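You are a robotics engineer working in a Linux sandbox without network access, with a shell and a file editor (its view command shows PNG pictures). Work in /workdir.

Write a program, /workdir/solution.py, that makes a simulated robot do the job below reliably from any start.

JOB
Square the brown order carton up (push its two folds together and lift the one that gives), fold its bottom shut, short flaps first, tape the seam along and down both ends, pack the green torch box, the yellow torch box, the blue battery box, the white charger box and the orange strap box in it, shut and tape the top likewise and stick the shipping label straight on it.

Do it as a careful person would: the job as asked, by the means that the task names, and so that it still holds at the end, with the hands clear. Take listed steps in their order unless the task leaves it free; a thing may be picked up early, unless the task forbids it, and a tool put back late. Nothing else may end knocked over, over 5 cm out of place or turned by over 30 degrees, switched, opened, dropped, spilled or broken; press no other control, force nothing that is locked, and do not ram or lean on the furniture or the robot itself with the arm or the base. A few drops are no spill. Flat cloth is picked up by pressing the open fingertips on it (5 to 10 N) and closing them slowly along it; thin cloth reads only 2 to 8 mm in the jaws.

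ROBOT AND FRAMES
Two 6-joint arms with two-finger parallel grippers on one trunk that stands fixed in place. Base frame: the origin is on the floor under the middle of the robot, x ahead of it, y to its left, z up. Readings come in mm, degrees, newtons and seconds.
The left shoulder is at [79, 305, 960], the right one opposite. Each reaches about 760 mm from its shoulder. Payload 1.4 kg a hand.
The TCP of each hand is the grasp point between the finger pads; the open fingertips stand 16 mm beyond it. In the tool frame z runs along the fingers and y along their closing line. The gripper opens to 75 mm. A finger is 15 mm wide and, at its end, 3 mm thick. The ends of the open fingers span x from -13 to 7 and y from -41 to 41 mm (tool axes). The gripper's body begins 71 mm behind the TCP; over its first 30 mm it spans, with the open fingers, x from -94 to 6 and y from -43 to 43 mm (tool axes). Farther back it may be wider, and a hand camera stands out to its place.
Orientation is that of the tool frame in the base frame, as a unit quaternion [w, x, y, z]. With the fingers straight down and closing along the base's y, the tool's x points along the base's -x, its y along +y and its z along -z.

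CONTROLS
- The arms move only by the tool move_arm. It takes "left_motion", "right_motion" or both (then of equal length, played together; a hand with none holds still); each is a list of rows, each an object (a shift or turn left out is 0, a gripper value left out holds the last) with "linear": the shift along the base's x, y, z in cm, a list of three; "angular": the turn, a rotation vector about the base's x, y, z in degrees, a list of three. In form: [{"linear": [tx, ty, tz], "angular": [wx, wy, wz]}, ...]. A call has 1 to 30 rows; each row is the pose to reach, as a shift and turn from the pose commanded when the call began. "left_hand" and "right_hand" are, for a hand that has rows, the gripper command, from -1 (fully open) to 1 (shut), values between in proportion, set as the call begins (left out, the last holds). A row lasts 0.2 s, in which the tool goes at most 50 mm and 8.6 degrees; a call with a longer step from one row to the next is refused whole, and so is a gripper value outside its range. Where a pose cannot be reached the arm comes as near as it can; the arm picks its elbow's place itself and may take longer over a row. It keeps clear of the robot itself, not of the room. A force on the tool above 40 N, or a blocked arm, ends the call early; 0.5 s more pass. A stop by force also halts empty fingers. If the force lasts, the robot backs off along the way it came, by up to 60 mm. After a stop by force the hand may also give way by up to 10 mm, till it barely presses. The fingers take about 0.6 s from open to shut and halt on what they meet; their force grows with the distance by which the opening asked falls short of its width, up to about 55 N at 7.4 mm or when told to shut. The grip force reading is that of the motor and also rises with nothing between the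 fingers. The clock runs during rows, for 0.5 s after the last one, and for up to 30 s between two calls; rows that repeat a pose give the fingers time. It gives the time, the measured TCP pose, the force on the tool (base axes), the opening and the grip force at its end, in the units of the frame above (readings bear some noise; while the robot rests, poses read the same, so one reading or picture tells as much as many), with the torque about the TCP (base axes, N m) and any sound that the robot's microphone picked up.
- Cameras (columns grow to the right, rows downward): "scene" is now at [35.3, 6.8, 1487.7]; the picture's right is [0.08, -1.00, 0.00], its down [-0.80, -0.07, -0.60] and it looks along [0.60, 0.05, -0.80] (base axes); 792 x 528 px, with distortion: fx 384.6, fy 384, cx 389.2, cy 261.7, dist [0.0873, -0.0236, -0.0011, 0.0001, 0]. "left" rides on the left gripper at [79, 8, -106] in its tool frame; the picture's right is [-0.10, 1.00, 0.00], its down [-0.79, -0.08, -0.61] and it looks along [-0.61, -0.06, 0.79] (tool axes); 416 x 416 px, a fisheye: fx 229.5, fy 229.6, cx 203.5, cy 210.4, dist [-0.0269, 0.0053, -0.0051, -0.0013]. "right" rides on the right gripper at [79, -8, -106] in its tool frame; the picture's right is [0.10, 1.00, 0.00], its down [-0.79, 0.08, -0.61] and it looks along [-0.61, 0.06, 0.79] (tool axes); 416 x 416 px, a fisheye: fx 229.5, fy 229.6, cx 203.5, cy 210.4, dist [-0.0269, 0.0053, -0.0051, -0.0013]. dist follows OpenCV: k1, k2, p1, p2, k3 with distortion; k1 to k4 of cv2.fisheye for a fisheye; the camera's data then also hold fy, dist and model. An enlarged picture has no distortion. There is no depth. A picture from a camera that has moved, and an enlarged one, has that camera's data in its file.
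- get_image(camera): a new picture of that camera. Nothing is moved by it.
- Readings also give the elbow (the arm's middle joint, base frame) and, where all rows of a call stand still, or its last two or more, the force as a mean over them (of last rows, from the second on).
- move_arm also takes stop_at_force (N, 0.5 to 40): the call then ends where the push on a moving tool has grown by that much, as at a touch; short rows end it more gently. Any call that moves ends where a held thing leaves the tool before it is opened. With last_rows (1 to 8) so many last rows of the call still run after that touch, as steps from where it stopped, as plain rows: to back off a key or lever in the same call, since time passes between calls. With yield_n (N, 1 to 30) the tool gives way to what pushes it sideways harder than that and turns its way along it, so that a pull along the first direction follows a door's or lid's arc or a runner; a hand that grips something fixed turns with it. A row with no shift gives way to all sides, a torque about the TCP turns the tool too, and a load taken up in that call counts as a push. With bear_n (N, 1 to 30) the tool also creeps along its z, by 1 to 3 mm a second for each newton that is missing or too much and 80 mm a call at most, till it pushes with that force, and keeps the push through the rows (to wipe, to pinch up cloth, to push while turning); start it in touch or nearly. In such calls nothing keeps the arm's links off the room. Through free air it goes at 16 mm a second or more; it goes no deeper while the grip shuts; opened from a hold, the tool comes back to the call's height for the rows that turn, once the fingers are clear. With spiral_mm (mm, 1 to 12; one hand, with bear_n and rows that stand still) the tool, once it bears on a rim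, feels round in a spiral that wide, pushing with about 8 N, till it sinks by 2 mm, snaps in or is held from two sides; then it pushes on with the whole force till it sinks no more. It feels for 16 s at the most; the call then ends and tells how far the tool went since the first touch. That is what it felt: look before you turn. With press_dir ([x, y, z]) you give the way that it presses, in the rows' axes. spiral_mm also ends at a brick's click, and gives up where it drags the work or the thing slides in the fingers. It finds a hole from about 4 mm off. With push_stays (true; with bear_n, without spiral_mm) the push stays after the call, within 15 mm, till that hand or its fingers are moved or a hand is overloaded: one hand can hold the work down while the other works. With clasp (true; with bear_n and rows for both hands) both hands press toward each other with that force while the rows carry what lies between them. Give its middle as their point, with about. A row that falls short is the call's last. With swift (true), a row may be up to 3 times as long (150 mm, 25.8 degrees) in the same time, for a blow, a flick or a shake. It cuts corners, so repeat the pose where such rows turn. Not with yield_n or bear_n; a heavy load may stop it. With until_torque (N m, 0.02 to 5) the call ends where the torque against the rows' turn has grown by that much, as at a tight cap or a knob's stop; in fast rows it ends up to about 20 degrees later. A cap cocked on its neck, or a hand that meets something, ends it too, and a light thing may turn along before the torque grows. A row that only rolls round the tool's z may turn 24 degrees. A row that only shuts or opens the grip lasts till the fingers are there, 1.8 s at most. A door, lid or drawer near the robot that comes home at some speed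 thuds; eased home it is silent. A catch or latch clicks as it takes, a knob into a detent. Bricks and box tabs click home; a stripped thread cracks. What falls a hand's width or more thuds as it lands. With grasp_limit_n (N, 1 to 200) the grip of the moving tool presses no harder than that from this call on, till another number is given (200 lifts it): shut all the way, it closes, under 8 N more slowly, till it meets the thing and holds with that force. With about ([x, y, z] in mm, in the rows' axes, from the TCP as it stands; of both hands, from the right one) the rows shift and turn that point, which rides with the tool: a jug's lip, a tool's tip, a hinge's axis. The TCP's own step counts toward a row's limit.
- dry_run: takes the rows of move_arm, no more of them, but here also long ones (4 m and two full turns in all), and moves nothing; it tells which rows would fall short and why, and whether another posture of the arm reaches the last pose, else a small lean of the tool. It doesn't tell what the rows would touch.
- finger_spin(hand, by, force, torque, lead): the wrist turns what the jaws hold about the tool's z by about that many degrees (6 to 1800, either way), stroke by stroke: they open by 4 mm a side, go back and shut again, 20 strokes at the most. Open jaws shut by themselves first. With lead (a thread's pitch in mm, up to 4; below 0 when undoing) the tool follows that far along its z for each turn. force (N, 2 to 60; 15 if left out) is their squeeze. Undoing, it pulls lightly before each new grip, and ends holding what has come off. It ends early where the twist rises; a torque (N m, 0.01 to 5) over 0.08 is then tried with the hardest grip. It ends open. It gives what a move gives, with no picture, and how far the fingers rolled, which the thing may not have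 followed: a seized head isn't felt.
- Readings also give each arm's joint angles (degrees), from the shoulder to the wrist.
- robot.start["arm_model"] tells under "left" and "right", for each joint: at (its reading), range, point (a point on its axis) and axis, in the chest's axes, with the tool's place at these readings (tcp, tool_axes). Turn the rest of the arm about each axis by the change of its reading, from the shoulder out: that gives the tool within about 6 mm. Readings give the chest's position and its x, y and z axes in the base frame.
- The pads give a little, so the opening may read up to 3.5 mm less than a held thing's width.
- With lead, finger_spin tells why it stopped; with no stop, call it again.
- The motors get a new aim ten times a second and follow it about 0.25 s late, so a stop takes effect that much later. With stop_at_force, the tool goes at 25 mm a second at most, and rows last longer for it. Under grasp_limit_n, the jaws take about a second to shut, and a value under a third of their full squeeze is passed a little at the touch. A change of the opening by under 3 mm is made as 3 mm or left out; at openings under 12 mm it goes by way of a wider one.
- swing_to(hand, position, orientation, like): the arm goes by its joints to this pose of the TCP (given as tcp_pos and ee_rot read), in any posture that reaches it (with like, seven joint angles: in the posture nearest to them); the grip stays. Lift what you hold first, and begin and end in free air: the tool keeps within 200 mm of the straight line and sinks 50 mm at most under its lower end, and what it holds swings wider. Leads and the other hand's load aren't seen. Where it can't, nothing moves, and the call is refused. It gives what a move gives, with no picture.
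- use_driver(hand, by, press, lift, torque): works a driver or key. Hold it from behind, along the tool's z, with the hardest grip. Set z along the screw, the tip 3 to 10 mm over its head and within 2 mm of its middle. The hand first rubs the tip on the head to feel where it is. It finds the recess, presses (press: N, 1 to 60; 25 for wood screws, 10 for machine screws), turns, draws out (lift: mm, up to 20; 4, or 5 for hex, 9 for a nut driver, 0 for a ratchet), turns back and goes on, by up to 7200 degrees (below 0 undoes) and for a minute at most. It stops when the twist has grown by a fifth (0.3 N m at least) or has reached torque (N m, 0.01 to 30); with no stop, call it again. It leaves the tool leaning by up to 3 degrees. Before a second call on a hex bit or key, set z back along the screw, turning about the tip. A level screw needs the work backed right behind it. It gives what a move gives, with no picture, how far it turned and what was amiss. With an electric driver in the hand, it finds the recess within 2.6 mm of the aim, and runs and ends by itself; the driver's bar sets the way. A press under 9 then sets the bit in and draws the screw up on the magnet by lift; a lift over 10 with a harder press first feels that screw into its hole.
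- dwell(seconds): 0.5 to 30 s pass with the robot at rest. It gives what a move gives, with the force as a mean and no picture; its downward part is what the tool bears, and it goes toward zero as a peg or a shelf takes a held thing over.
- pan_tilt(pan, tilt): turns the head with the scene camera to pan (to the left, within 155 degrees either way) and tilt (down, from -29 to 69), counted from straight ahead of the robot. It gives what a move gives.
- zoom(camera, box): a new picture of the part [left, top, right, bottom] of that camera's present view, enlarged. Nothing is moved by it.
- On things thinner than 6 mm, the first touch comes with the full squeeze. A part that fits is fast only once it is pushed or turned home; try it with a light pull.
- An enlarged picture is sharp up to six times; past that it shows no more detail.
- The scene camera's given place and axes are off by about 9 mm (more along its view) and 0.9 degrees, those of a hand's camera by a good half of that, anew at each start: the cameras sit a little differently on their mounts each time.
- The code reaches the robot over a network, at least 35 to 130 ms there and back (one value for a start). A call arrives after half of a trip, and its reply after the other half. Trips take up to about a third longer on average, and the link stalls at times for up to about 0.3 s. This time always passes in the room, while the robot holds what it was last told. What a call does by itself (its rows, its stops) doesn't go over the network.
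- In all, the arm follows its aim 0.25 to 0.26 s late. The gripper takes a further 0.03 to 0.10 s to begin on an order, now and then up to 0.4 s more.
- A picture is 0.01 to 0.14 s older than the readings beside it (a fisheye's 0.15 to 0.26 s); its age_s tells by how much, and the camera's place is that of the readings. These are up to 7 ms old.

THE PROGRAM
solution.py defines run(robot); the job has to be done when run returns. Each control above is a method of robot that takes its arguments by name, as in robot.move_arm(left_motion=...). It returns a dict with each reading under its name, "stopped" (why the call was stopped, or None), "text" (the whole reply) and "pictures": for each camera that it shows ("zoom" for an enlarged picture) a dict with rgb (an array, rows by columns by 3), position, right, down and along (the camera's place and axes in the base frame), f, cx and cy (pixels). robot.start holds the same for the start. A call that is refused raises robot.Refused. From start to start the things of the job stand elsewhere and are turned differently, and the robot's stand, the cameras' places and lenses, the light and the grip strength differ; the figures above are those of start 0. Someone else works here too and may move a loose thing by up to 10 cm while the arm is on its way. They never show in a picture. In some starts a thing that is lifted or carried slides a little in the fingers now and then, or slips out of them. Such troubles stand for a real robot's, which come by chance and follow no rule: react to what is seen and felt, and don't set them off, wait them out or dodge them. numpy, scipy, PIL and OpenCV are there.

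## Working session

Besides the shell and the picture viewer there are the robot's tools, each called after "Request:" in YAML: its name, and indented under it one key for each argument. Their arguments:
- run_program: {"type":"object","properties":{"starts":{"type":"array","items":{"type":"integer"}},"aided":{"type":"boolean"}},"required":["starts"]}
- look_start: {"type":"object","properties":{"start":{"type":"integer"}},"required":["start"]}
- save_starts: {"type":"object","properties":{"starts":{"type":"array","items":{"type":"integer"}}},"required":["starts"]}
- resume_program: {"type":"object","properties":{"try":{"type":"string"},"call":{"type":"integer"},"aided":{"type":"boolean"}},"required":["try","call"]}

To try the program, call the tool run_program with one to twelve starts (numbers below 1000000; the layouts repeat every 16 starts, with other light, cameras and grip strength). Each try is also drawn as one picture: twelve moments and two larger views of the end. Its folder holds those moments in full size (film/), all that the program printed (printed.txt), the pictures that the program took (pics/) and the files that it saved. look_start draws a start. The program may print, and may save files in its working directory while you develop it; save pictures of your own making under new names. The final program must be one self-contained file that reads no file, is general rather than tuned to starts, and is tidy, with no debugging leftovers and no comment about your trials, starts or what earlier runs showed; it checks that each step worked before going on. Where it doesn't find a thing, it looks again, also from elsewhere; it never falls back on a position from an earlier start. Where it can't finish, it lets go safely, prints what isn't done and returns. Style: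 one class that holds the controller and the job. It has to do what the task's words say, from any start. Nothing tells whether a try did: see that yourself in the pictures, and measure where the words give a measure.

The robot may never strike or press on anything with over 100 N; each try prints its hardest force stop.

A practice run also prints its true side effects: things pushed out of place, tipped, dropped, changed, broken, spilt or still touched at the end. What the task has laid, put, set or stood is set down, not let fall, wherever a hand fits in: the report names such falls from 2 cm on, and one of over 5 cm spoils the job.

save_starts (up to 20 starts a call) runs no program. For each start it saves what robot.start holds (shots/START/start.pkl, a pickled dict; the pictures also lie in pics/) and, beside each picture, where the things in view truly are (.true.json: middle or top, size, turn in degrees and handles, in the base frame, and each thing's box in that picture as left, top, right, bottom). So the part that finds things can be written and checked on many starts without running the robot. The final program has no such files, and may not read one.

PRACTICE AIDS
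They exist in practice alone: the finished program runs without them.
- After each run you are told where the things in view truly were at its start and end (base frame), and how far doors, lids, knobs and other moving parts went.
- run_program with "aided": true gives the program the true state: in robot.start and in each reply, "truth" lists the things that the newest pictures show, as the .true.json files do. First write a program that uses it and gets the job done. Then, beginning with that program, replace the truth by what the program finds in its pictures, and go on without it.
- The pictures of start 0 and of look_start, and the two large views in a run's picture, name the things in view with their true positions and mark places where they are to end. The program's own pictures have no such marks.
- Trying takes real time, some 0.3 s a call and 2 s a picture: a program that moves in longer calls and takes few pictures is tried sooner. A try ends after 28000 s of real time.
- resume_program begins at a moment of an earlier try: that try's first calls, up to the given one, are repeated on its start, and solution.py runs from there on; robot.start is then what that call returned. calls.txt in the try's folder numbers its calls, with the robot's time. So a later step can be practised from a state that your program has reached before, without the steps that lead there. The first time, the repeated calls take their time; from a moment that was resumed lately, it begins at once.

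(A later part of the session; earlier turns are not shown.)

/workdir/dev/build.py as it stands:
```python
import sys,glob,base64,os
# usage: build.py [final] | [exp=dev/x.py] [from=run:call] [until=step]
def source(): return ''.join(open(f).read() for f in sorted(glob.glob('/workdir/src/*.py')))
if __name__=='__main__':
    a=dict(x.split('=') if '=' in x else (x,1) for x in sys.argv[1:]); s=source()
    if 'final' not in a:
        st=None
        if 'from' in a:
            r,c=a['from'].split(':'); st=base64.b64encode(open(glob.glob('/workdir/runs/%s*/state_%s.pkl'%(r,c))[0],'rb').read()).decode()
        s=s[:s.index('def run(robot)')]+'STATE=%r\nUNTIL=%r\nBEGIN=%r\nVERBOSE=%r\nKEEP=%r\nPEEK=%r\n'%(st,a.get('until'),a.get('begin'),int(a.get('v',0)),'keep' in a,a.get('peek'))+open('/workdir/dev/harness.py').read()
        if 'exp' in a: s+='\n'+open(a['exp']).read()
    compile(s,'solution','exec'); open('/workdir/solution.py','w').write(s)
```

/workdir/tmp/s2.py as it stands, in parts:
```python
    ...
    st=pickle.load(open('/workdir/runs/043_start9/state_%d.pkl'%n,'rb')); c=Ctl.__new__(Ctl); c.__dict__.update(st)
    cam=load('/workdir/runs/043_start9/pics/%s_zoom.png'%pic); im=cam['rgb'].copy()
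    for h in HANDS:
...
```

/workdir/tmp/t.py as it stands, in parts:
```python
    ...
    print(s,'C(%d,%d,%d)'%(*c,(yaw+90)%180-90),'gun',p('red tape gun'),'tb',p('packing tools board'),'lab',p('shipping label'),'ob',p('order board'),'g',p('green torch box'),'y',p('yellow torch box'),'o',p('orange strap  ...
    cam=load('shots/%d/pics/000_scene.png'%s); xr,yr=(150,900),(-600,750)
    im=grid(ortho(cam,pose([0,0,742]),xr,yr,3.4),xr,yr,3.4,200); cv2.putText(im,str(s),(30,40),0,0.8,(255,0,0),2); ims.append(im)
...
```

View /workdir/runs/170_start2008/film.png

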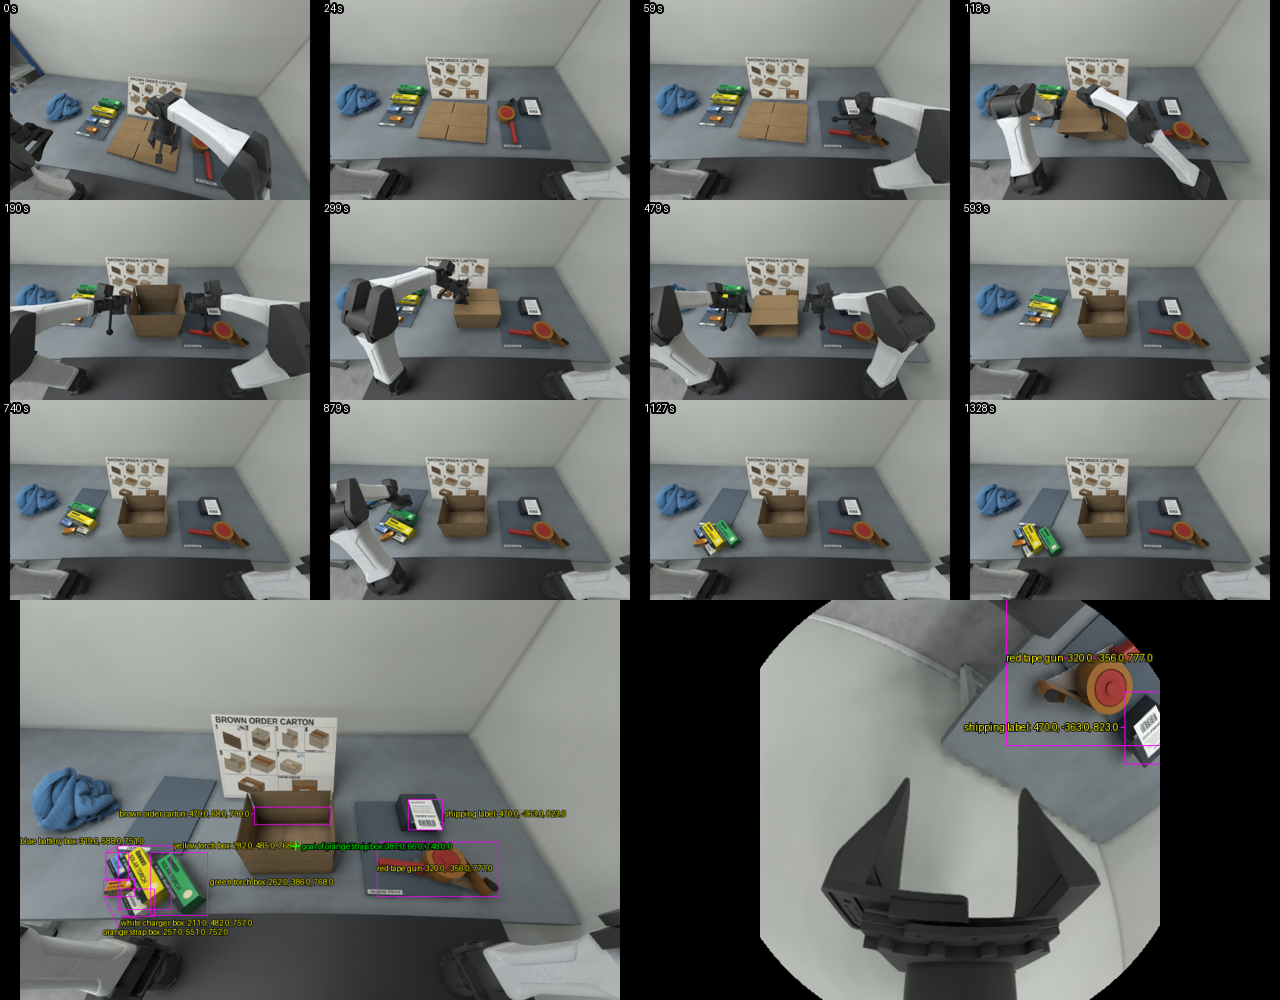

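```bash
cd /workdir; awk '$2>420' runs/170_start2008/calls.txt | cut -c1-60 | awk '{printf "%s:%s:%s ", $1,$2,substr($4,1,4)} END{print ""}' | cut -c1-6000; ls runs/170_start2008/pics | grep png | tr '\n' ' ' | sed 's/_zoom.png/z/g; s/_scene.png/S/g' | cut -c1-2500; cat dev/picn.py; cat dev/off.py
```

```text
220:422.1:move 221:423.7:move 222:425.1:move 223:428.5:move 224:433.8:move 225:434.0:zoom 226:434.2:zoom 227:434.3:zoom 228:439.8:move 229:444.6:move 230:444.7:zoom 231:447.4:move 232:454.1:move 233:454.9:move 234:457.1:move 235:458.9:move 236:459.1:zoom 237:459.3:zoom 238:463.4:move 239:466.9:move 240:467.0:zoom 241:469.5:move 242:473.9:move 243:476.6:move 244:478.6:move 245:478.7:zoom 246:482.2:move 247:485.1:move 248:485.2:zoom 249:488.2:move 250:494.8:move 251:495.6:move 252:497.9:move 253:499.7:move 254:499.8:zoom 255:500.0:zoom 256:503.8:move 257:509.0:move 258:509.1:zoom 259:509.5:zoom 260:514.6:move 261:516.6:move 262:518.9:move 263:520.7:move 264:525.4:move 265:525.5:zoom 266:525.8:zoom 267:531.1:move 268:533.3:move 269:535.5:move 270:537.5:move 271:542.3:move 272:542.4:zoom 273:542.7:zoom 274:543.1:zoom 275:543.5:zoom 276:548.9:move 277:551.3:move 278:553.3:move 279:555.3:move 280:560.4:move 281:560.5:zoom 282:560.9:zoom 283:565.8:move 284:568.0:move 285:570.2:move 286:572.2:move 287:576.8:move 288:576.9:zoom 289:577.3:zoom 290:582.3:move 291:584.3:move 292:586.8:move 293:588.6:move 294:593.1:move 295:593.2:zoom 296:593.6:zoom 297:593.9:zoom 298:594.3:zoom 299:600.1:move 300:602.4:move 301:604.4:move 302:606.4:move 303:611.4:move 304:611.5:zoom 305:611.8:zoom 306:616.7:move 307:619.0:move 308:621.2:move 309:623.2:move 310:627.7:move 311:627.8:zoom 312:628.2:zoom 313:631.9:move 314:634.1:move 315:635.9:move 316:638.0:move 317:641.1:move 318:641.2:zoom 319:641.5:zoom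 320:646.4:move 321:648.4:move 322:650.8:move 323:652.6:move 324:657.1:move 325:657.3:zoom 326:657.6:zoom 327:657.9:zoom 328:658.3:zoom 329:663.8:move 330:666.0:move 331:668.1:move 332:670.1:move 333:674.9:move 334:675.0:zoom 335:675.3:zoom 336:680.2:move 337:682.4:move 338:684.6:move 339:686.6:move 340:691.1:move 341:691.2:zoom 342:691.6:zoom 343:696.5:move 344:698.5:move 345:700.9:move 346:702.7:move 347:707.2:move 348:707.4:zoom 349:707.7:zoom 350:708.0:zoom 351:708.4:zoom 352:712.7:move 353:714.9:move 354:716.9:move 355:718.9:move 356:722.6:move 357:722.7:zoom 358:723.1:zoom 359:728.1:move 360:730.1:move 361:732.3:move 362:733.5:move 363:735.5:move 364:740.1:move 365:740.2:zoom 366:740.5:zoom 367:740.8:zoom 368:741.2:zoom 369:744.5:move 370:746.5:move 371:748.3:move 372:750.1:move 373:753.0:move 374:753.1:zoom 375:753.5:zoom 376:758.3:move 377:760.3:move 378:762.7:move 379:764.6:move 380:769.1:move 381:769.2:zoom 382:769.5:zoom 383:769.8:zoom 384:770.1:zoom 385:774.4:move 386:776.6:move 387:777.8:move 388:778.8:move 389:779.6:move 390:780.6:move 391:781.6:move 392:782.4:move 393:783.2:swin 394:784.1:swin 395:786.7:move 396:787.7:move 397:791.2:move 398:792.3:move 399:792.4:get_ 400:792.8:zoom 401:793.2:zoom 402:796.6:move 403:798.6:move 404:800.6:move 405:802.7:move 406:805.8:move 407:805.9:zoom 408:806.2:zoom 409:811.0:move 410:813.0:move 411:815.2:move 412:817.3:move 413:821.8:move 414:821.9:zoom 415:822.2:zoom 416:827.0:move 417:829.0:move 418:831.5:move 419:832.8:move 420:834.6:move 421:839.1:move 422:839.2:zoom 423:839.5:zoom 424:839.8:zoom 425:840.2:zoom 426:843.6:move 427:845.6:move 428:847.6:move 429:848.5:move 430:849.5:move 431:851.6:move 432:852.4:swin 433:855.5:move 434:855.6:zoom 435:855.9:zoom 436:860.8:move 437:863.0:move 438:865.2:move 439:867.2:move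 440:871.8:move 441:871.9:zoom 442:872.2:zoom 443:877.0:move 444:879.0:move 445:881.5:move 446:883.3:move 447:887.8:move 448:887.9:zoom 449:888.2:zoom 450:888.5:zoom 451:888.9:zoom 452:892.9:move 453:894.9:move 454:896.1:move 455:896.9:move 456:897.8:move 457:898.8:move 458:899.7:move 459:900.5:move 460:901.4:swin 461:902.2:swin 462:904.3:move 463:905.3:move 464:908.8:move 465:909.0:get_ 466:909.5:zoom 467:909.9:zoom 468:913.9:move 469:915.9:move 470:917.5:move 471:919.3:move 472:922.9:move 473:923.0:zoom 474:923.3:zoom 475:928.2:move 476:930.2:move 477:932.4:move 478:934.2:move 479:938.8:move 480:938.9:zoom 481:939.2:zoom 482:944.0:move 483:946.0:move 484:948.5:move 485:950.3:move 486:954.8:move 487:954.9:zoom 488:955.2:zoom 489:955.5:zoom 490:955.8:zoom 491:960.6:move 492:962.7:move 493:964.9:move 494:966.9:move 495:971.4:move 496:971.5:zoom 497:971.8:zoom 498:976.6:move 499:978.6:move 500:981.1:move 501:982.3:move 502:984.1:move 503:988.6:move 504:988.7:zoom 505:989.0:zoom 506:989.3:zoom 507:989.6:zoom 508:994.4:move 509:996.5:move 510:998.9:move 511:1000.8:move 512:1005.3:move 513:1005.4:zoom 514:1005.7:zoom 515:1006.0:zoom 516:1006.3:zoom 517:1011.1:move 518:1013.1:move 519:1015.5:move 520:1017.4:move 521:1021.9:move 522:1022.0:zoom 523:1022.3:zoom 524:1022.6:zoom 525:1023.0:zoom 526:1026.2:move 527:1028.1:move 528:1029.9:move 529:1031.3:move 530:1032.7:move 531:1034.7:move 532:1037.7:move 533:1037.8:zoom 534:1038.1:zoom 535:1042.9:move 536:1045.0:move 537:1047.4:move 538:1049.2:move 539:1053.7:move 540:1053.8:zoom 541:1054.1:zoom 542:1054.4:zoom 543:1054.8:zoom 544:1059.6:move 545:1061.6:move 546:1064.0:move 547:1065.5:move 548:1067.5:move 549:1072.0:move 550:1072.1:zoom 551:1072.4:zoom 552:1072.8:zoom 553:1073.1:zoom 554:1078.0:move 555:1080.0:move 556:1082.4:move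 557:1083.8:move 558:1085.8:move 559:1090.4:move 560:1090.5:zoom 561:1090.8:zoom 562:1091.2:zoom 563:1091.5:zoom 564:1096.4:move 565:1098.4:move 566:1100.8:move 567:1102.2:move 568:1104.2:move 569:1108.8:move 570:1108.8:zoom 571:1109.2:zoom 572:1109.5:zoom 573:1109.9:zoom 574:1114.8:move 575:1116.8:move 576:1119.2:move 577:1120.6:move 578:1122.6:move 579:1127.2:move 580:1127.3:zoom 581:1127.6:zoom 582:1127.9:zoom 583:1128.3:zoom 584:1133.2:move 585:1135.2:move 586:1137.6:move 587:1139.0:move 588:1141.0:move 589:1145.6:move 590:1145.7:zoom 591:1146.9:move 592:1148.0:move 593:1149.1:move 594:1149.3:get_ 595:1149.8:zoom 596:1150.1:zoom 597:1155.0:move 598:1157.0:move 599:1159.4:move 600:1160.6:move 601:1162.6:move 602:1167.2:move 603:1167.2:zoom 604:1167.6:zoom 605:1167.9:zoom 606:1168.2:zoom 607:1173.1:move 608:1175.1:move 609:1177.5:move 610:1178.8:move 611:1180.6:move 612:1185.1:move 613
000_left.png 000_right.png 000S 005S 007S 009S 011S 013S 015S 016S 017S 018z 019S 020z 021S 022z 023S 024z 025S 026z 027z 028z 029z 030z 031z 032z 033z 034z 035z 036z 037z 038z 039z 041z 042z 043z 045z 060z 061z 065z 082z 090z 091z 095z 107z 114z 117z 125z 126z 127z 130z 136z 140z 144z 147z 152z 154z 156z 158z 160z 162z 165z 174z 179z 181z 183z 185z 187z 188z 193z 195z 197z 200z 204z 205z 207z 224z 225z 231z 237z 238z 240z 261z 262z 263z 266z 273z 274z 277z 283z 286z 292z 293z 297z 298z 304z 305z 312z 313z 314z 315z 322z 323z 329z 330z 337z 338z 339z 340z 346z 347z 354z 355z 361z 362z 368z 369z 370z 371z 378z 379z 385z 386z 393z 394z 395z 396z 402z 403z 411z 412z 413z 414z 420z 421z 427z 428z 429z 430z 447S 448z 449z 455z 456z 462z 463z 471z 472z 473z 474z 484z 485z 491z 492z 499z 500z 501z 502z 517S 518z 519z 525z 526z 532z 533z 539z 540z 541z 542z 549z 550z 557z 558z 559z 560z 566z 567z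 568z 569z 576z 577z 578z 579z 587z 588z 594z 595z 596z 597z 605z 606z 607z 608z 615z 616z 617z 618z 625z 626z 627z 628z 636z 637z 638z 639z 646z 650S 651z 652z 659z 660z 661z 662z 669z 670z 671z 672z 679z 680z 681z 682z 690z 691z 692z 693z 699z 700z 701z 702z 709z 710z 711z 712z 719z 720z 721z 723z 730z 731z 732z 733z 740z 741z 742z 744z 
import sys,glob,re,os
def pics_of(run):
    """call number -> picture file, for zoom and get_image calls"""
    d=glob.glob('/workdir/runs/%s*'%run)[0]; calls=[int(m.group(1)) for l in open(d+'/log.txt') for m in [re.match(r'#(\d+) (zoom|get_image)',l)] if m]
    files=[f for f in sorted(glob.glob(d+'/pics/*.png'),key=lambda f:int(os.path.basename(f).split('_')[0])) if not os.path.basename(f).startswith('000')]
    if 'KEEP=False' in open(d+'/solution.py').read(): files=files[:-1]
    return dict(zip(calls[::-1],files[::-1]))
if __name__=='__main__':
    # picn.py cols width [crop=l,t,r,b] run:call ...
    import cv2,numpy as np
    cols,w=int(sys.argv[1]),int(sys.argv[2]); a=sys.argv[3:]; crop=None
    if a[0].startswith('crop'): crop=[int(x) for x in a.pop(0)[5:].split(',')]
    ims=[]
    for x in a:
        r,ns=x.split(':'); P=pics_of(r)
        for n in ns.split(','):
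            n=min(k for k in P if k>=int(n)); im=cv2.imread(P[n])
            if crop: im=im[crop[1]:crop[3],crop[0]:crop[2]]
            im=cv2.resize(im,(w,w*2//3 if not crop and im.shape[0]<im.shape[1] else w*im.shape[0]//im.shape[1]),interpolation=cv2.INTER_AREA if w<im.shape[1] else cv2.INTER_CUBIC); cv2.putText(im,'%s #%d'%(r,n),(3,14),0,.45,(0,255,255),1); ims.append(im)
    ims+=[0*ims[0]]*(-len(ims)%cols); cv2.imwrite('/workdir/tmp/s.png',np.vstack([np.hstack(ims[i:i+cols]) for i in range(0,len(ims),cols)]))
# offline: state + picture of a call
import sys,glob,pickle,json,re,os
sys.path.insert(0,'/workdir/dev')
from build import source
exec(source())
np.set_printoptions(precision=2,suppress=True,linewidth=200)
from picn import pics_of
def load(run,call):
    c=CartonPacker.__new__(CartonPacker); vars(c).update(pickle.load(open('/workdir/runs/%s/state_%d.pkl'%(run,call),'rb'))); return c

def view_of(run,call,c):
    f=pics_of(run)[call]; j=json.load(open(f[:-3]+'json')); v={k:np.array(x) if isinstance(x,list) else x for k,x in j.items()}
    v['rgb']=cv2.imread(f)[...,::-1].copy(); return remounted(v,c.mount)
import time
class Fake:
    """ideal arms: they reach every row"""
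    class Refused(Exception): pass
    def __init__(s):
        s.T={h:forward(h,PARKED) for h in HANDS}; s.w={h:0. for h in HANDS}; s.hook=None; s.clock=0.; s.start=s.reply()
    def reply(s):
        r=dict(stopped=None,text='',clock=s.clock)
        for h in HANDS:
            x,y,z,w=Rotation.from_matrix(s.T[h][:3,:3]).as_quat(); r.update({h+'_tcp_pos':s.T[h][:3,3].copy(),h+'_ee_rot':[w,x,y,z],h+'_grip_width':s.w[h],h+'_joint angles':[0]*7,h+'_ft_force':[0,0,0]})
        return r
    def move_arm(s,**k):
        A=dict(s.T); hands=[h for h in HANDS if h+'_motion' in k]
        for h in hands:
            if h+'_hand' in k: s.w[h]=(1-k[h+'_hand'])*37.5
        for i in range(len(k[hands[0]+'_motion'])):
            for h in hands:
                row=k[h+'_motion'][i]; s.T[h]=pose(A[h][:3,3]+10*np.array(row['linear']),from_rotvec(row['angular'])@A[h][:3,:3])
            s.clock+=.2
            if s.hook: s.hook(hands)
        s.clock+=.5; return s.reply()
    def __getattr__(s,n): return lambda **k:s.reply()
```

```bash
cd /workdir; cat > tmp/mont.py <<'E'
import sys,glob,cv2,numpy as np
d=sys.argv[1]; cols,w=int(sys.argv[2]),int(sys.argv[3]); ims=[]
for n in sys.argv[4].split(','):
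    f=glob.glob('/workdir/runs/%s/pics/%03d_*.png'%(d,int(n)))[0]; im=cv2.resize(cv2.imread(f),(w,w*2//3),interpolation=cv2.INTER_AREA); cv2.putText(im,n,(3,14),0,.5,(0,255,255),1); ims.append(im)
ims+=[0*ims[0]]*(-len(ims)%cols); cv2.imwrite('/workdir/tmp/s.png',np.vstack([np.hstack(ims[i:i+cols]) for i in range(0,len(ims),cols)]))
E
python3 tmp/mont.py 170_start2008 4 330 292,293,297,298,304,305,312,313,314,315,322,323,329,330,337,340; cat src/b_motion.py
```

```text
class CartonPacker:
    """The controller and the job. A step that goes wrong raises RuntimeError."""

    def __init__(self, robot):
        self.robot = robot
        self.reading = dict(robot.start)
        self.aim = {hand: self.tool(hand) for hand in HANDS}
        self.drift = dict.fromkeys(HANDS, 0.0)  # how far a commanded pose may be from the aim since rows fell short
        self.opening = {hand: FULL_OPENING for hand in HANDS}
        self.load = {hand: None for hand in HANDS}  # beads of what each hand carries, in its tool frame
        self.sounds = []
        self.random = np.random.default_rng(0)
        self.head = None
        self.mount = np.zeros(6)
        self.tint = None
        self.solids = {'trunk': TRUNK}
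        self.poses = {}
        self.gun_grip = None  # the right tool's pose in the gun's frame
        self.roller_error = np.zeros(3)  # how far the held gun's roller is from where the readings put it
        self.droop = dict.fromkeys(HANDS, 0.0)  # how far the fingertips of a hand that points ahead are below the readings
        self.holding_flaps = False
        self.box_taken_at = None  # the left tool's pose there
        self.packed = []
        self.middle_lane = None  # between the torch boxes, in the carton's frame
        self.touch_height = 0.0  # where the fingers that bring the label meet the carton's top, by the readings
        self.place = None  # the carton's x, y and yaw
        self.lying = True
        self.overhang = 0.0  # how far behind its middle it is clasped once it has failed to tip
        self.shear = 2.0  # angle between its walls
        self.upper = self.lower = OPEN  # its flaps that face up (or the robot), and the others

    # ------------------------------------------------------------ moving

    def call(self, control, **arguments):
        try:
            reply = getattr(self.robot, control)(**arguments)
        except self.robot.Refused as refusal:
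            raise RuntimeError(f'{control} was refused: {refusal}') from None
        self.reading.update(reply)
        self.sounds += (reply.get('heard') or '').split(', ')
        return reply

    def tool(self, hand):
        w, x, y, z = self.reading[hand + '_ee_rot']
        return pose(self.reading[hand + '_tcp_pos'], Rotation.from_quat([x, y, z, w]).as_matrix())

    def width(self, hand):
        return self.reading[hand + '_grip_width']

    def lag(self, hand, point=(0, 0, 16)):
        """How far a point of the tool stays behind its commanded place."""
        return apply(self.aim[hand], point) - apply(self.tool(hand), point)

    def play(self, rows, grip=None, **options):
        """Run rows of poses, given by hand, with the grippers set to the given openings."""
        self.opening.update(grip or {})
        for snags in range(8):
            before = self.aim
            trouble, rows = self.send(rows, grip or {}, options)
            if not trouble:
                return
            hand = 'left' if '(left hand)' in trouble else 'right'
            if 'left the tool' not in trouble:
                break
            if self.load[hand] is not None:
                self.call('dwell', seconds=1.5)
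                if self.width(hand) < 12:
                    self.load[hand] = None
                break
            # Nothing was meant to be held: the jaws only came free of something that they touched.
            if snags:
                grip = {**(grip or {}), hand: min(self.opening[hand] + 3, FULL_OPENING)}
                self.opening.update(grip)
            lags = sum(np.linalg.norm(np.array(poses[:30])[:, :3, 3] - self.aim[hand][:3, 3], axis=1) for hand, poses in rows.items())
            rows = self.rows_through({**{hand: [T] for hand, T in before.items()}, **{hand: poses[lags.argmin():] for hand, poses in rows.items()}})
        raise RuntimeError(trouble)

    def send(self, rows, grip, options):
        """Returns what stopped the rows, if anything did, and the rows from that call on."""
        while any(rows.values()):
            arguments = {hand + '_hand': float(1 - 2 * opening / FULL_OPENING) for hand, opening in grip.items()}
            for hand, poses in rows.items():
                A = self.aim[hand]
                arguments[hand + '_motion'] = [
                    {'linear': ((T[:3, 3] - A[:3, 3]) / 10).tolist(), 'angular': to_rotvec(T[:3, :3] @ A[:3, :3].T).tolist()}
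                    for T in poses[:30]]
            reply = self.call('move_arm', **arguments, **options)
            shortfalls, done = re.findall(r'(left|right) hand out of reach.*?row (\d+).*?short by ([\d.]+) mm', reply['text']), 30
            for hand, row, distance in shortfalls:
                self.drift[hand] += float(distance) + 1
                done = min(done, int(row))
            untouched = f"row {len(rows.get('right', ())[:30])} (right hand): the arm was blocked;"
            if self.load['right'] is not None and untouched in (reply['stopped'] or ''):
                self.drift = dict.fromkeys(HANDS, 1.0)  # all rows ran and no contact is told of: that is the sag under the gun
            elif reply['stopped'] or shortfalls and max(self.drift.values()) > 30:
                self.aim, self.drift = {hand: self.tool(hand) for hand in HANDS}, dict.fromkeys(HANDS, 1.0)
                self.anchor(*HANDS)
                return reply['stopped'] or 'an arm cannot go where it should', rows
            self.aim = {**self.aim, **{hand: poses[:done][-1] for hand, poses in rows.items()}}
            rows = {hand: poses[done:] for hand, poses in rows.items()}
            if not shortfalls:
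                self.anchor(*HANDS if reply['stopped'] else rows)
        return None, rows

    def anchor(self, *hands):
        """Rows are relative, so where the robot's commanded pose has drifted from the aim, this brings it back."""
        for hand in filter(self.drift.get, hands):
            x, y, z, w = Rotation.from_matrix(self.aim[hand][:3, :3]).as_quat().tolist()
            with contextlib.suppress(RuntimeError):
                self.call('swing_to', hand=hand, position=self.aim[hand][:3, 3].tolist(), orientation=[w, x, y, z],
                          like=self.reading[hand + '_joint angles'])
                self.drift[hand] = 0.0

    def rows_through(self, ways, step=35.0, turn=7.0):
        """Rows that lead straight through each hand's list of poses; step and turn limit a row."""
        rows, at = {hand: [] for hand in ways}, self.aim
        for index in range(max(map(len, ways.values()))):
            to = {hand: reachable(hand, way[min(index, len(way) - 1)]) for hand, way in ways.items()}
            count = max(1, int(np.ceil(max(rows_between(at[hand], to[hand], step, turn) for hand in ways) - 1e-6)))
            for hand in ways:
                rows[hand] += [reachable(hand, blend(at[hand], to[hand], (row + 1) / count)) for row in range(count)]
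            at = to
        return rows

    def go(self, left=None, right=None, step=35.0, turn=7.0, rest=1, grip=None):
        """Move through one pose or a list of poses for each hand, then rest for some rows."""
        ways = {hand: way if isinstance(way, list) else [way] for hand, way in zip(HANDS, (left, right)) if way is not None}
        self.play({hand: poses + poses[-1:] * rest for hand, poses in self.rows_through(ways, step, turn).items()}, grip)

    def go_both(self, pairs, **options):
        self.go(*([pair[hand] for pair in pairs] for hand in HANDS), **options)

    def grip(self, hand, opening, rest=4, **options):
        self.play({hand: [self.aim[hand]] * rest}, {hand: opening}, **options)

    def descend(self, hand, T, above, beyond=0.0):
        """Come down on a pose from `above` it, making up for the arm's sag. Returns how much higher the tool came to rest."""
        self.go(**{hand: shifted(T, above)}, step=20, rest=2)
        sag = self.lag(hand).clip(-15, 15)
        for shift, step in ((above / 2, 12), (-beyond * unit(above), 7 if beyond else 12)):
            self.go(**{hand: shifted(T, sag + shift)}, step=step, rest=2)
            if (self.lag(hand) - sag)[2] < -9:
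                break
        return (self.tool(hand) - T)[2, 3]

    def feel_down(self, poses, step=3.0):
        """Lower the hands step by step about the given poses until they touch. Returns how much higher each one did."""
        self.go(**{hand: shifted(T, 3 * step * Z) for hand, T in poses.items()}, step=12, rest=3)
        sag = {hand: self.lag(hand)[2] for hand in poses}
        for height in step * np.arange(2, -6, -1):
            free = [hand for hand in poses if self.lag(hand)[2] > sag[hand] - 0.84 * step]
            if free:
                self.go(**{hand: shifted(poses[hand], height * Z) for hand in free}, rest=2)
        return {hand: Z * (self.tool(hand) - T)[2, 3] for hand, T in poses.items()}

    def beads(self, hand, q=None, opening=None, bare=False):
        """An arm with its hand and, unless bare, its load as beads, at joint angles (or a stack of them)."""
        q = solve(hand, self.aim[hand])[0] if q is None else q
        parts = hand_beads(hand, max(self.opening[hand], self.width(hand)) if opening is None else opening)
        if self.load[hand] is not None and not bare:
            parts = np.vstack([parts, self.load[hand]])
        return np.concatenate([placed(T, beads) for T, beads in zip(links(hand, q), (*LINK_BEADS, parts))], -2)

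    def obstacles(self, *ignored):
        return [part for name, parts in self.solids.items() if name not in ignored for part in parts]

    def room(self, hand, poses, obstacles, opening=None):
        """Clearance from the obstacles at each pose, cut down where a joint is near its limit."""
        q, margin = solve(hand, poses)
        return np.minimum(gap_to_solids(self.beads(hand, q, opening)[..., UPPER_BEADS:, :], obstacles), 4 * margin - 8)

    def route(self, hand, goal, opening):
        """Joint angles along a smooth way to goal that keeps clear of all that is known and of the other arm."""
        start = solve(hand, self.aim[hand])[0]
        obstacles, other = self.obstacles(), self.beads(OTHER[hand])
        sag = vec(0, 0, 0 if self.load[hand] is None else LOAD_SAG[hand], 0)
        coarse, fine = (0.5 - 0.5 * np.cos(np.linspace(0, np.pi, count)) for count in (28, 161))

        def way(bends, t):
            t = t[:, None]
            q = start + (goal - start) * t + 3 * t * (1 - t) * ((1 - t) * bends[..., None, :6] + t * bends[..., None, 6:])
            return q.clip(np.minimum(JOINT_LOW + 4, np.minimum(start, goal)), np.maximum(JOINT_HIGH - 4, np.maximum(start, goal)))

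        def gaps(q):
            beads = self.beads(hand, q, max(opening, self.width(hand)))
            solved, margin = solve(hand, forward(hand, q))
            unsound = (np.abs(solved - q).max(-1) > 1) | (margin < 0)
            return np.minimum(gap_to_solids(beads[..., UPPER_BEADS:, :] - sag, obstacles), gap_to_beads(beads, other) - 20) - 60 * unsound

        ends = gaps(np.array([start, goal]))
        wanted = np.minimum(40, np.minimum(ends[0] + 120 * coarse, ends[1] + 120 * (1 - coarse)))

        def lacks(bends):
            return np.concatenate([(wanted - gaps(way(bends, coarse))).clip(0), 0.12 * bends], -1)

        def slopes(bends):
            values = lacks(bends + np.vstack([np.zeros(12), np.eye(12)]))
            return (values[1:] - values[0]).T

        best, best_lack = np.zeros(12), np.inf
        for attempt in range(6):
            trials = 12.0 * attempt * self.random.normal(size=(40 if attempt else 1, 12))
            bends = trials[(lacks(trials) ** 2).sum(1).argmin()]
            bends = least_squares(lambda change: lacks(bends + change), np.zeros(12), lambda change: slopes(bends + change),
                                  x_scale=15, max_nfev=14, ftol=0.01).x + bends
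            lack = lacks(bends)[:-12].max()
            if lack < best_lack:
                best, best_lack = bends, lack
            if best_lack < 8 + 3 * attempt:
                break
        if gaps(way(best, fine)).min() < min(ends.min() - 5, 5):
            raise RuntimeError(f'the {hand} arm has no free way')
        return way(best, fine)

    def travel(self, left=None, right=None, grip=None, step=38.0):
        """Take one arm after the other through free air to a pose, or to joint angles."""
        for hand, goal in zip(HANDS, (left, right)):
            if goal is None:
                continue
            if goal.ndim == 2:
                goal, _ = solve(hand, reachable(hand, goal))
            opening = (grip or {}).get(hand, self.opening[hand])
            poses = forward(hand, self.route(hand, goal, opening))
            done = np.cumsum([0] + [rows_between(A, B, step, step / 5.5) for A, B in zip(poses, poses[1:])])
            if done[-1] > 0.02 or opening != self.opening[hand]:
                rows = list(poses[np.searchsorted(done, np.linspace(0, done[-1], int(done[-1]) + 2)[1:-1])]) + [poses[-1]]
                self.go(**{hand: rows}, step=48, turn=8.4, grip={hand: opening} if grip and hand in grip else None)

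    def back_off(self, hand):
        """Stop pushing, and leave what the hand is near by the straight way that gains the most room."""
        T = self.tool(hand)
        directions = (Z, -T[:3, 2], Z - T[:3, 2], Z + SIDE[hand] * Y, Z - X, Z - SIDE[hand] * Y, SIDE[hand] * Y)
        ways = np.array([[shifted(T, distance * unit(direction)) for distance in (0, 10, 25, 45, 70, 100)] for direction in directions])
        rooms = np.minimum(self.room(hand, ways, self.obstacles()), 30)
        best = rooms.sum(1).argmax()
        self.go(**{hand: list(ways[best, :rooms[best].argmax() + 1])}, step=12)

    def park(self, *hands):
        self.travel(**{hand: PARKED for hand in hands or HANDS})
```

View /workdir/tmp/s.png

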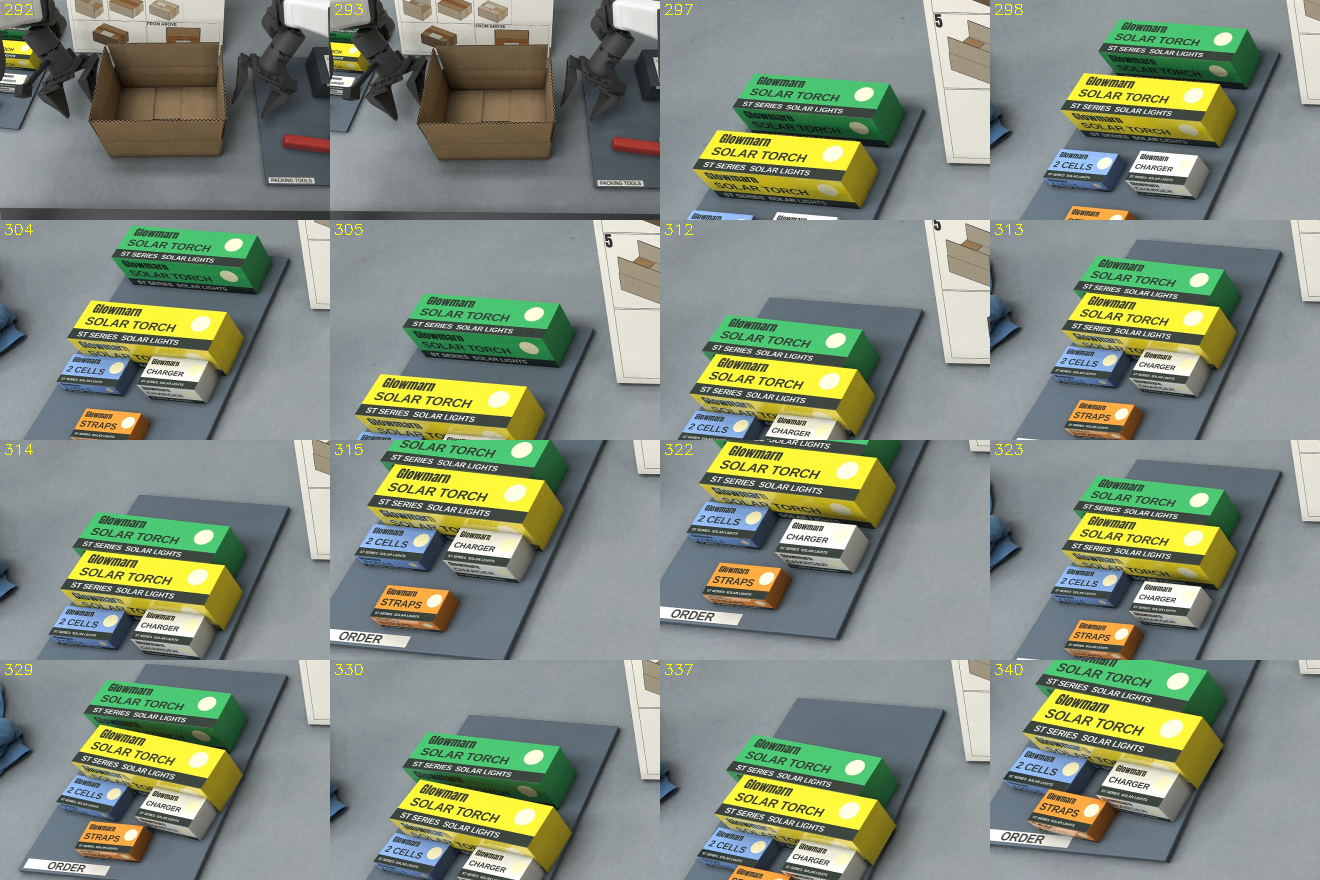

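```bash
cd /workdir; for s in 2002 2010 2011 2003; do echo == $s; tail -150 runs/170_start$s/calls.txt | head -0; n=$(wc -l < runs/170_start$s/calls.txt); echo calls $n; ls runs/170_start$s/pics | grep png | tail -62 | tr '\n' ' ' | sed 's/_zoom.png/z/g; s/_scene.png/S/g'; echo; done; grep -n "LANDING\|LANDED\|FLAT\b\|PINCH_DEPTH\|LABEL_SIZE =\|LABEL_HEIGHT =" src/a_base.py; grep -n -A16 "^def label_parts" src/a_base.py; grep -n -A8 "^def rows_between" src/a_base.py; grep -n -A32 "^def fitted" src/a_base.py; grep -n -A12 "^def agreement" src/a_base.py;  grep -n -A14 "^def covered" src/a_base.py
```

```text
== 2002
calls 720
477z 481z 484z 485z 487z 501z 502z 508z 513z 514z 516z 535z 536z 537z 540z 551z 552S 553z 555z 564z 566z 571z 573z 575z 576z 578z 579z 581z 582z 584z 585z 587z 588z 590z 591z 593z 594z 596z 597z 606z 608z 609z 641z 642z 648S 650z 652z 653z 685z 686z 691S 693z 695z 696z 728z 729z 734S 736z 738z 739z 771z 772z 
== 2010
calls 732
485z 487z 489z 490z 495z 497z 499z 502z 505z 506z 508z 525z 526z 531z 536z 537z 539z 558z 559z 560z 563z 574z 575S 576z 578z 587z 589z 594z 596z 598z 599z 601z 602z 604z 605z 607z 608z 610z 611z 620z 622z 623z 655z 656z 661S 663z 665z 666z 698z 699z 704S 706z 708z 709z 741z 742z 747S 749z 751z 752z 784z 785z 
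== 2011
calls 757
514z 517z 520z 521z 523z 540z 541z 546z 552z 553z 555z 573z 574z 575z 577z 588z 589S 590z 592z 602z 604z 609z 611z 613z 614z 616z 617z 619z 620z 622z 623z 625z 626z 628z 629z 631z 632z 634z 635z 644z 646z 647z 679z 680z 685S 687z 689z 690z 722z 723z 728S 730z 732z 733z 765z 766z 771S 773z 775z 776z 808z 809z 
== 2003
calls 588
385z 386z 388z 397z 410z 411z 413z 422z 436z 437z 440z 445z 448z 451z 455z 462z 466z 468z 470z 472z 474z 476z 478z 479z 484z 486z 488z 491z 494z 495z 497z 512z 513z 518z 523z 524z 526z 544z 545z 546z 549z 560z 561S 562z 564z 573z 575z 580z 582z 584z 585z 587z 588z 590z 591z 593z 594z 603z 605z 606z 638z 639z 
47:LABEL_SIZE = (114.0, 76.0)
48:LABEL_HEIGHT = BOARD_TOP + 75.0
49:PINCH_DEPTH = 14.0
50:FLAT = ((-57, 0), (57, 0))
51:LANDED = ((-57, 9), (-35, 3), (-5, 0), (57, 0))
52:LANDING = ((-56, 29), (-22, 15), (18, 4), (55, 0))
400:def label_parts(L, profile):
401-    edges = [apply(L, [(x, side * LABEL_SIZE[1] / 2, z) for side in (1, -1)]) for x, z in profile]
402-    return [np.vstack(pair) for pair in zip(edges, edges[1:])]
403-
404-
405-def sign_solid(foot):
406-    """The instruction card, which leans back from its foot."""
407-    return solid(foot @ pose(R=rot(Y, 35)), (0, 0, 150), (2, 424, 300))
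408-
409-
410-# ---------------------------------------------------------------- pictures
411-
412-def project(view, points):
413-    d = np.asarray(points, float) - view['position']
414-    x, y, z = d @ view['right'], d @ view['down'], d @ view['along']
415-    k = view.get('dist')
416-    if view.get('model') == 'fisheye':
151:def rows_between(A, B, step, turn):
152-    """How many rows of the given length it takes from one pose to another."""
153-    return max(np.linalg.norm(A[:3, 3] - B[:3, 3]) / step, np.linalg.norm(to_rotvec(B[:3, :3] @ A[:3, :3].T)) / turn)
154-
155-
156-def solid(T, centre, size):
157-    return T @ pose(centre), np.asarray(size, float) / 2
158-
159-
595:def fitted(view, scores, model, guess, steps, rounds=2):
596-    """The parameters near guess at which the layers of model(*parameters) cover the best-scoring pixels."""
597-    steps, move = np.asarray(steps, float), np.zeros(len(steps))
598-    for size in (1.0, -0.4)[:rounds]:
599-        simplex = move + size * np.vstack([np.zeros(len(steps)), np.eye(len(steps))])
600-        move = minimize(lambda move: 0.5 * move @ move - covered(view, scores, model(*(guess + move * steps))), move,
601-                        method='Nelder-Mead', options=dict(initial_simplex=simplex, xatol=0.03, fatol=1e9, maxfev=500)).x
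602-    return guess + move * steps
603-
604-
605-def patches(view, score, height, size):
606-    """Middles of the largest patches of a colour over the table, joined across gaps of a given size."""
607-    joined = cv2.morphologyEx((score > 0.3).astype(np.uint8), cv2.MORPH_CLOSE, np.ones((size, size)))
608-    _, _, stats, middles = cv2.connectedComponentsWithStats(joined)
609-    order = 1 + np.argsort(-stats[1:, cv2.CC_STAT_AREA])
610-    points = on_plane(view, middles[order[stats[order, cv2.CC_STAT_AREA] > 25]], height)
611-    return points[(points[:, 0] > 250) & (points[:, 0] < 1000) & (np.abs(points[:, 1]) < 800)][:10]
612-
613-
576:def agreement(view, scores, layers):
577-    """How well a model fits: 1 if its colour fills its first layer and nothing around it, 0 or less if it doesn't."""
578-    insides = [outline(view, parts) > 127 for parts in layers]
579-    whole = np.any(insides, 0).astype(np.uint8)
580-    ring = cv2.dilate(whole, np.ones((11, 11))) > cv2.dilate(whole, np.ones((5, 5)))
581-    values = scores[0][insides[0]]
582-    return 1.15 * values.sum() / (np.abs(values).sum() + 0.15 * len(values) + 1) - 2 * scores[0][ring].clip(0).sum() / (ring.sum() + 1)
583-
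584-
585-def covered(view, scores, layers):
586-    return sum(outline(view, parts).ravel() @ score.ravel() for parts, score in zip(layers, scores)) / 255
587-
588-
585:def covered(view, scores, layers):
586-    return sum(outline(view, parts).ravel() @ score.ravel() for parts, score in zip(layers, scores)) / 255
587-
588-
589-def in_sight(view, layers):
590-    """The share of a model's first layer that nothing of the robot hides."""
591-    cover = outline(view, layers[0])
592-    return (cover * view['unhidden']).sum() / (cover.sum() + 1)
593-
594-
595-def fitted(view, scores, model, guess, steps, rounds=2):
596-    """The parameters near guess at which the layers of model(*parameters) cover the best-scoring pixels."""
597-    steps, move = np.asarray(steps, float), np.zeros(len(steps))
598-    for size in (1.0, -0.4)[:rounds]:
599-        simplex = move + size * np.vstack([np.zeros(len(steps)), np.eye(len(steps))])
```

```bash
cd /workdir; python3 tmp/mont.py 170_start2002 4 400 576,579,582,585,588,591,594,597,606,609,642,641; cp tmp/s.png tmp/s1.png; python3 tmp/mont.py 170_start2010 4 400 599,602,605,608,611,620,623,656; cp tmp/s.png tmp/s2.png;  python3 tmp/mont.py 170_start2011 4 400 614,617,620,623,626,629,632,635,644,647,680,679
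```

```text
(no output)
```

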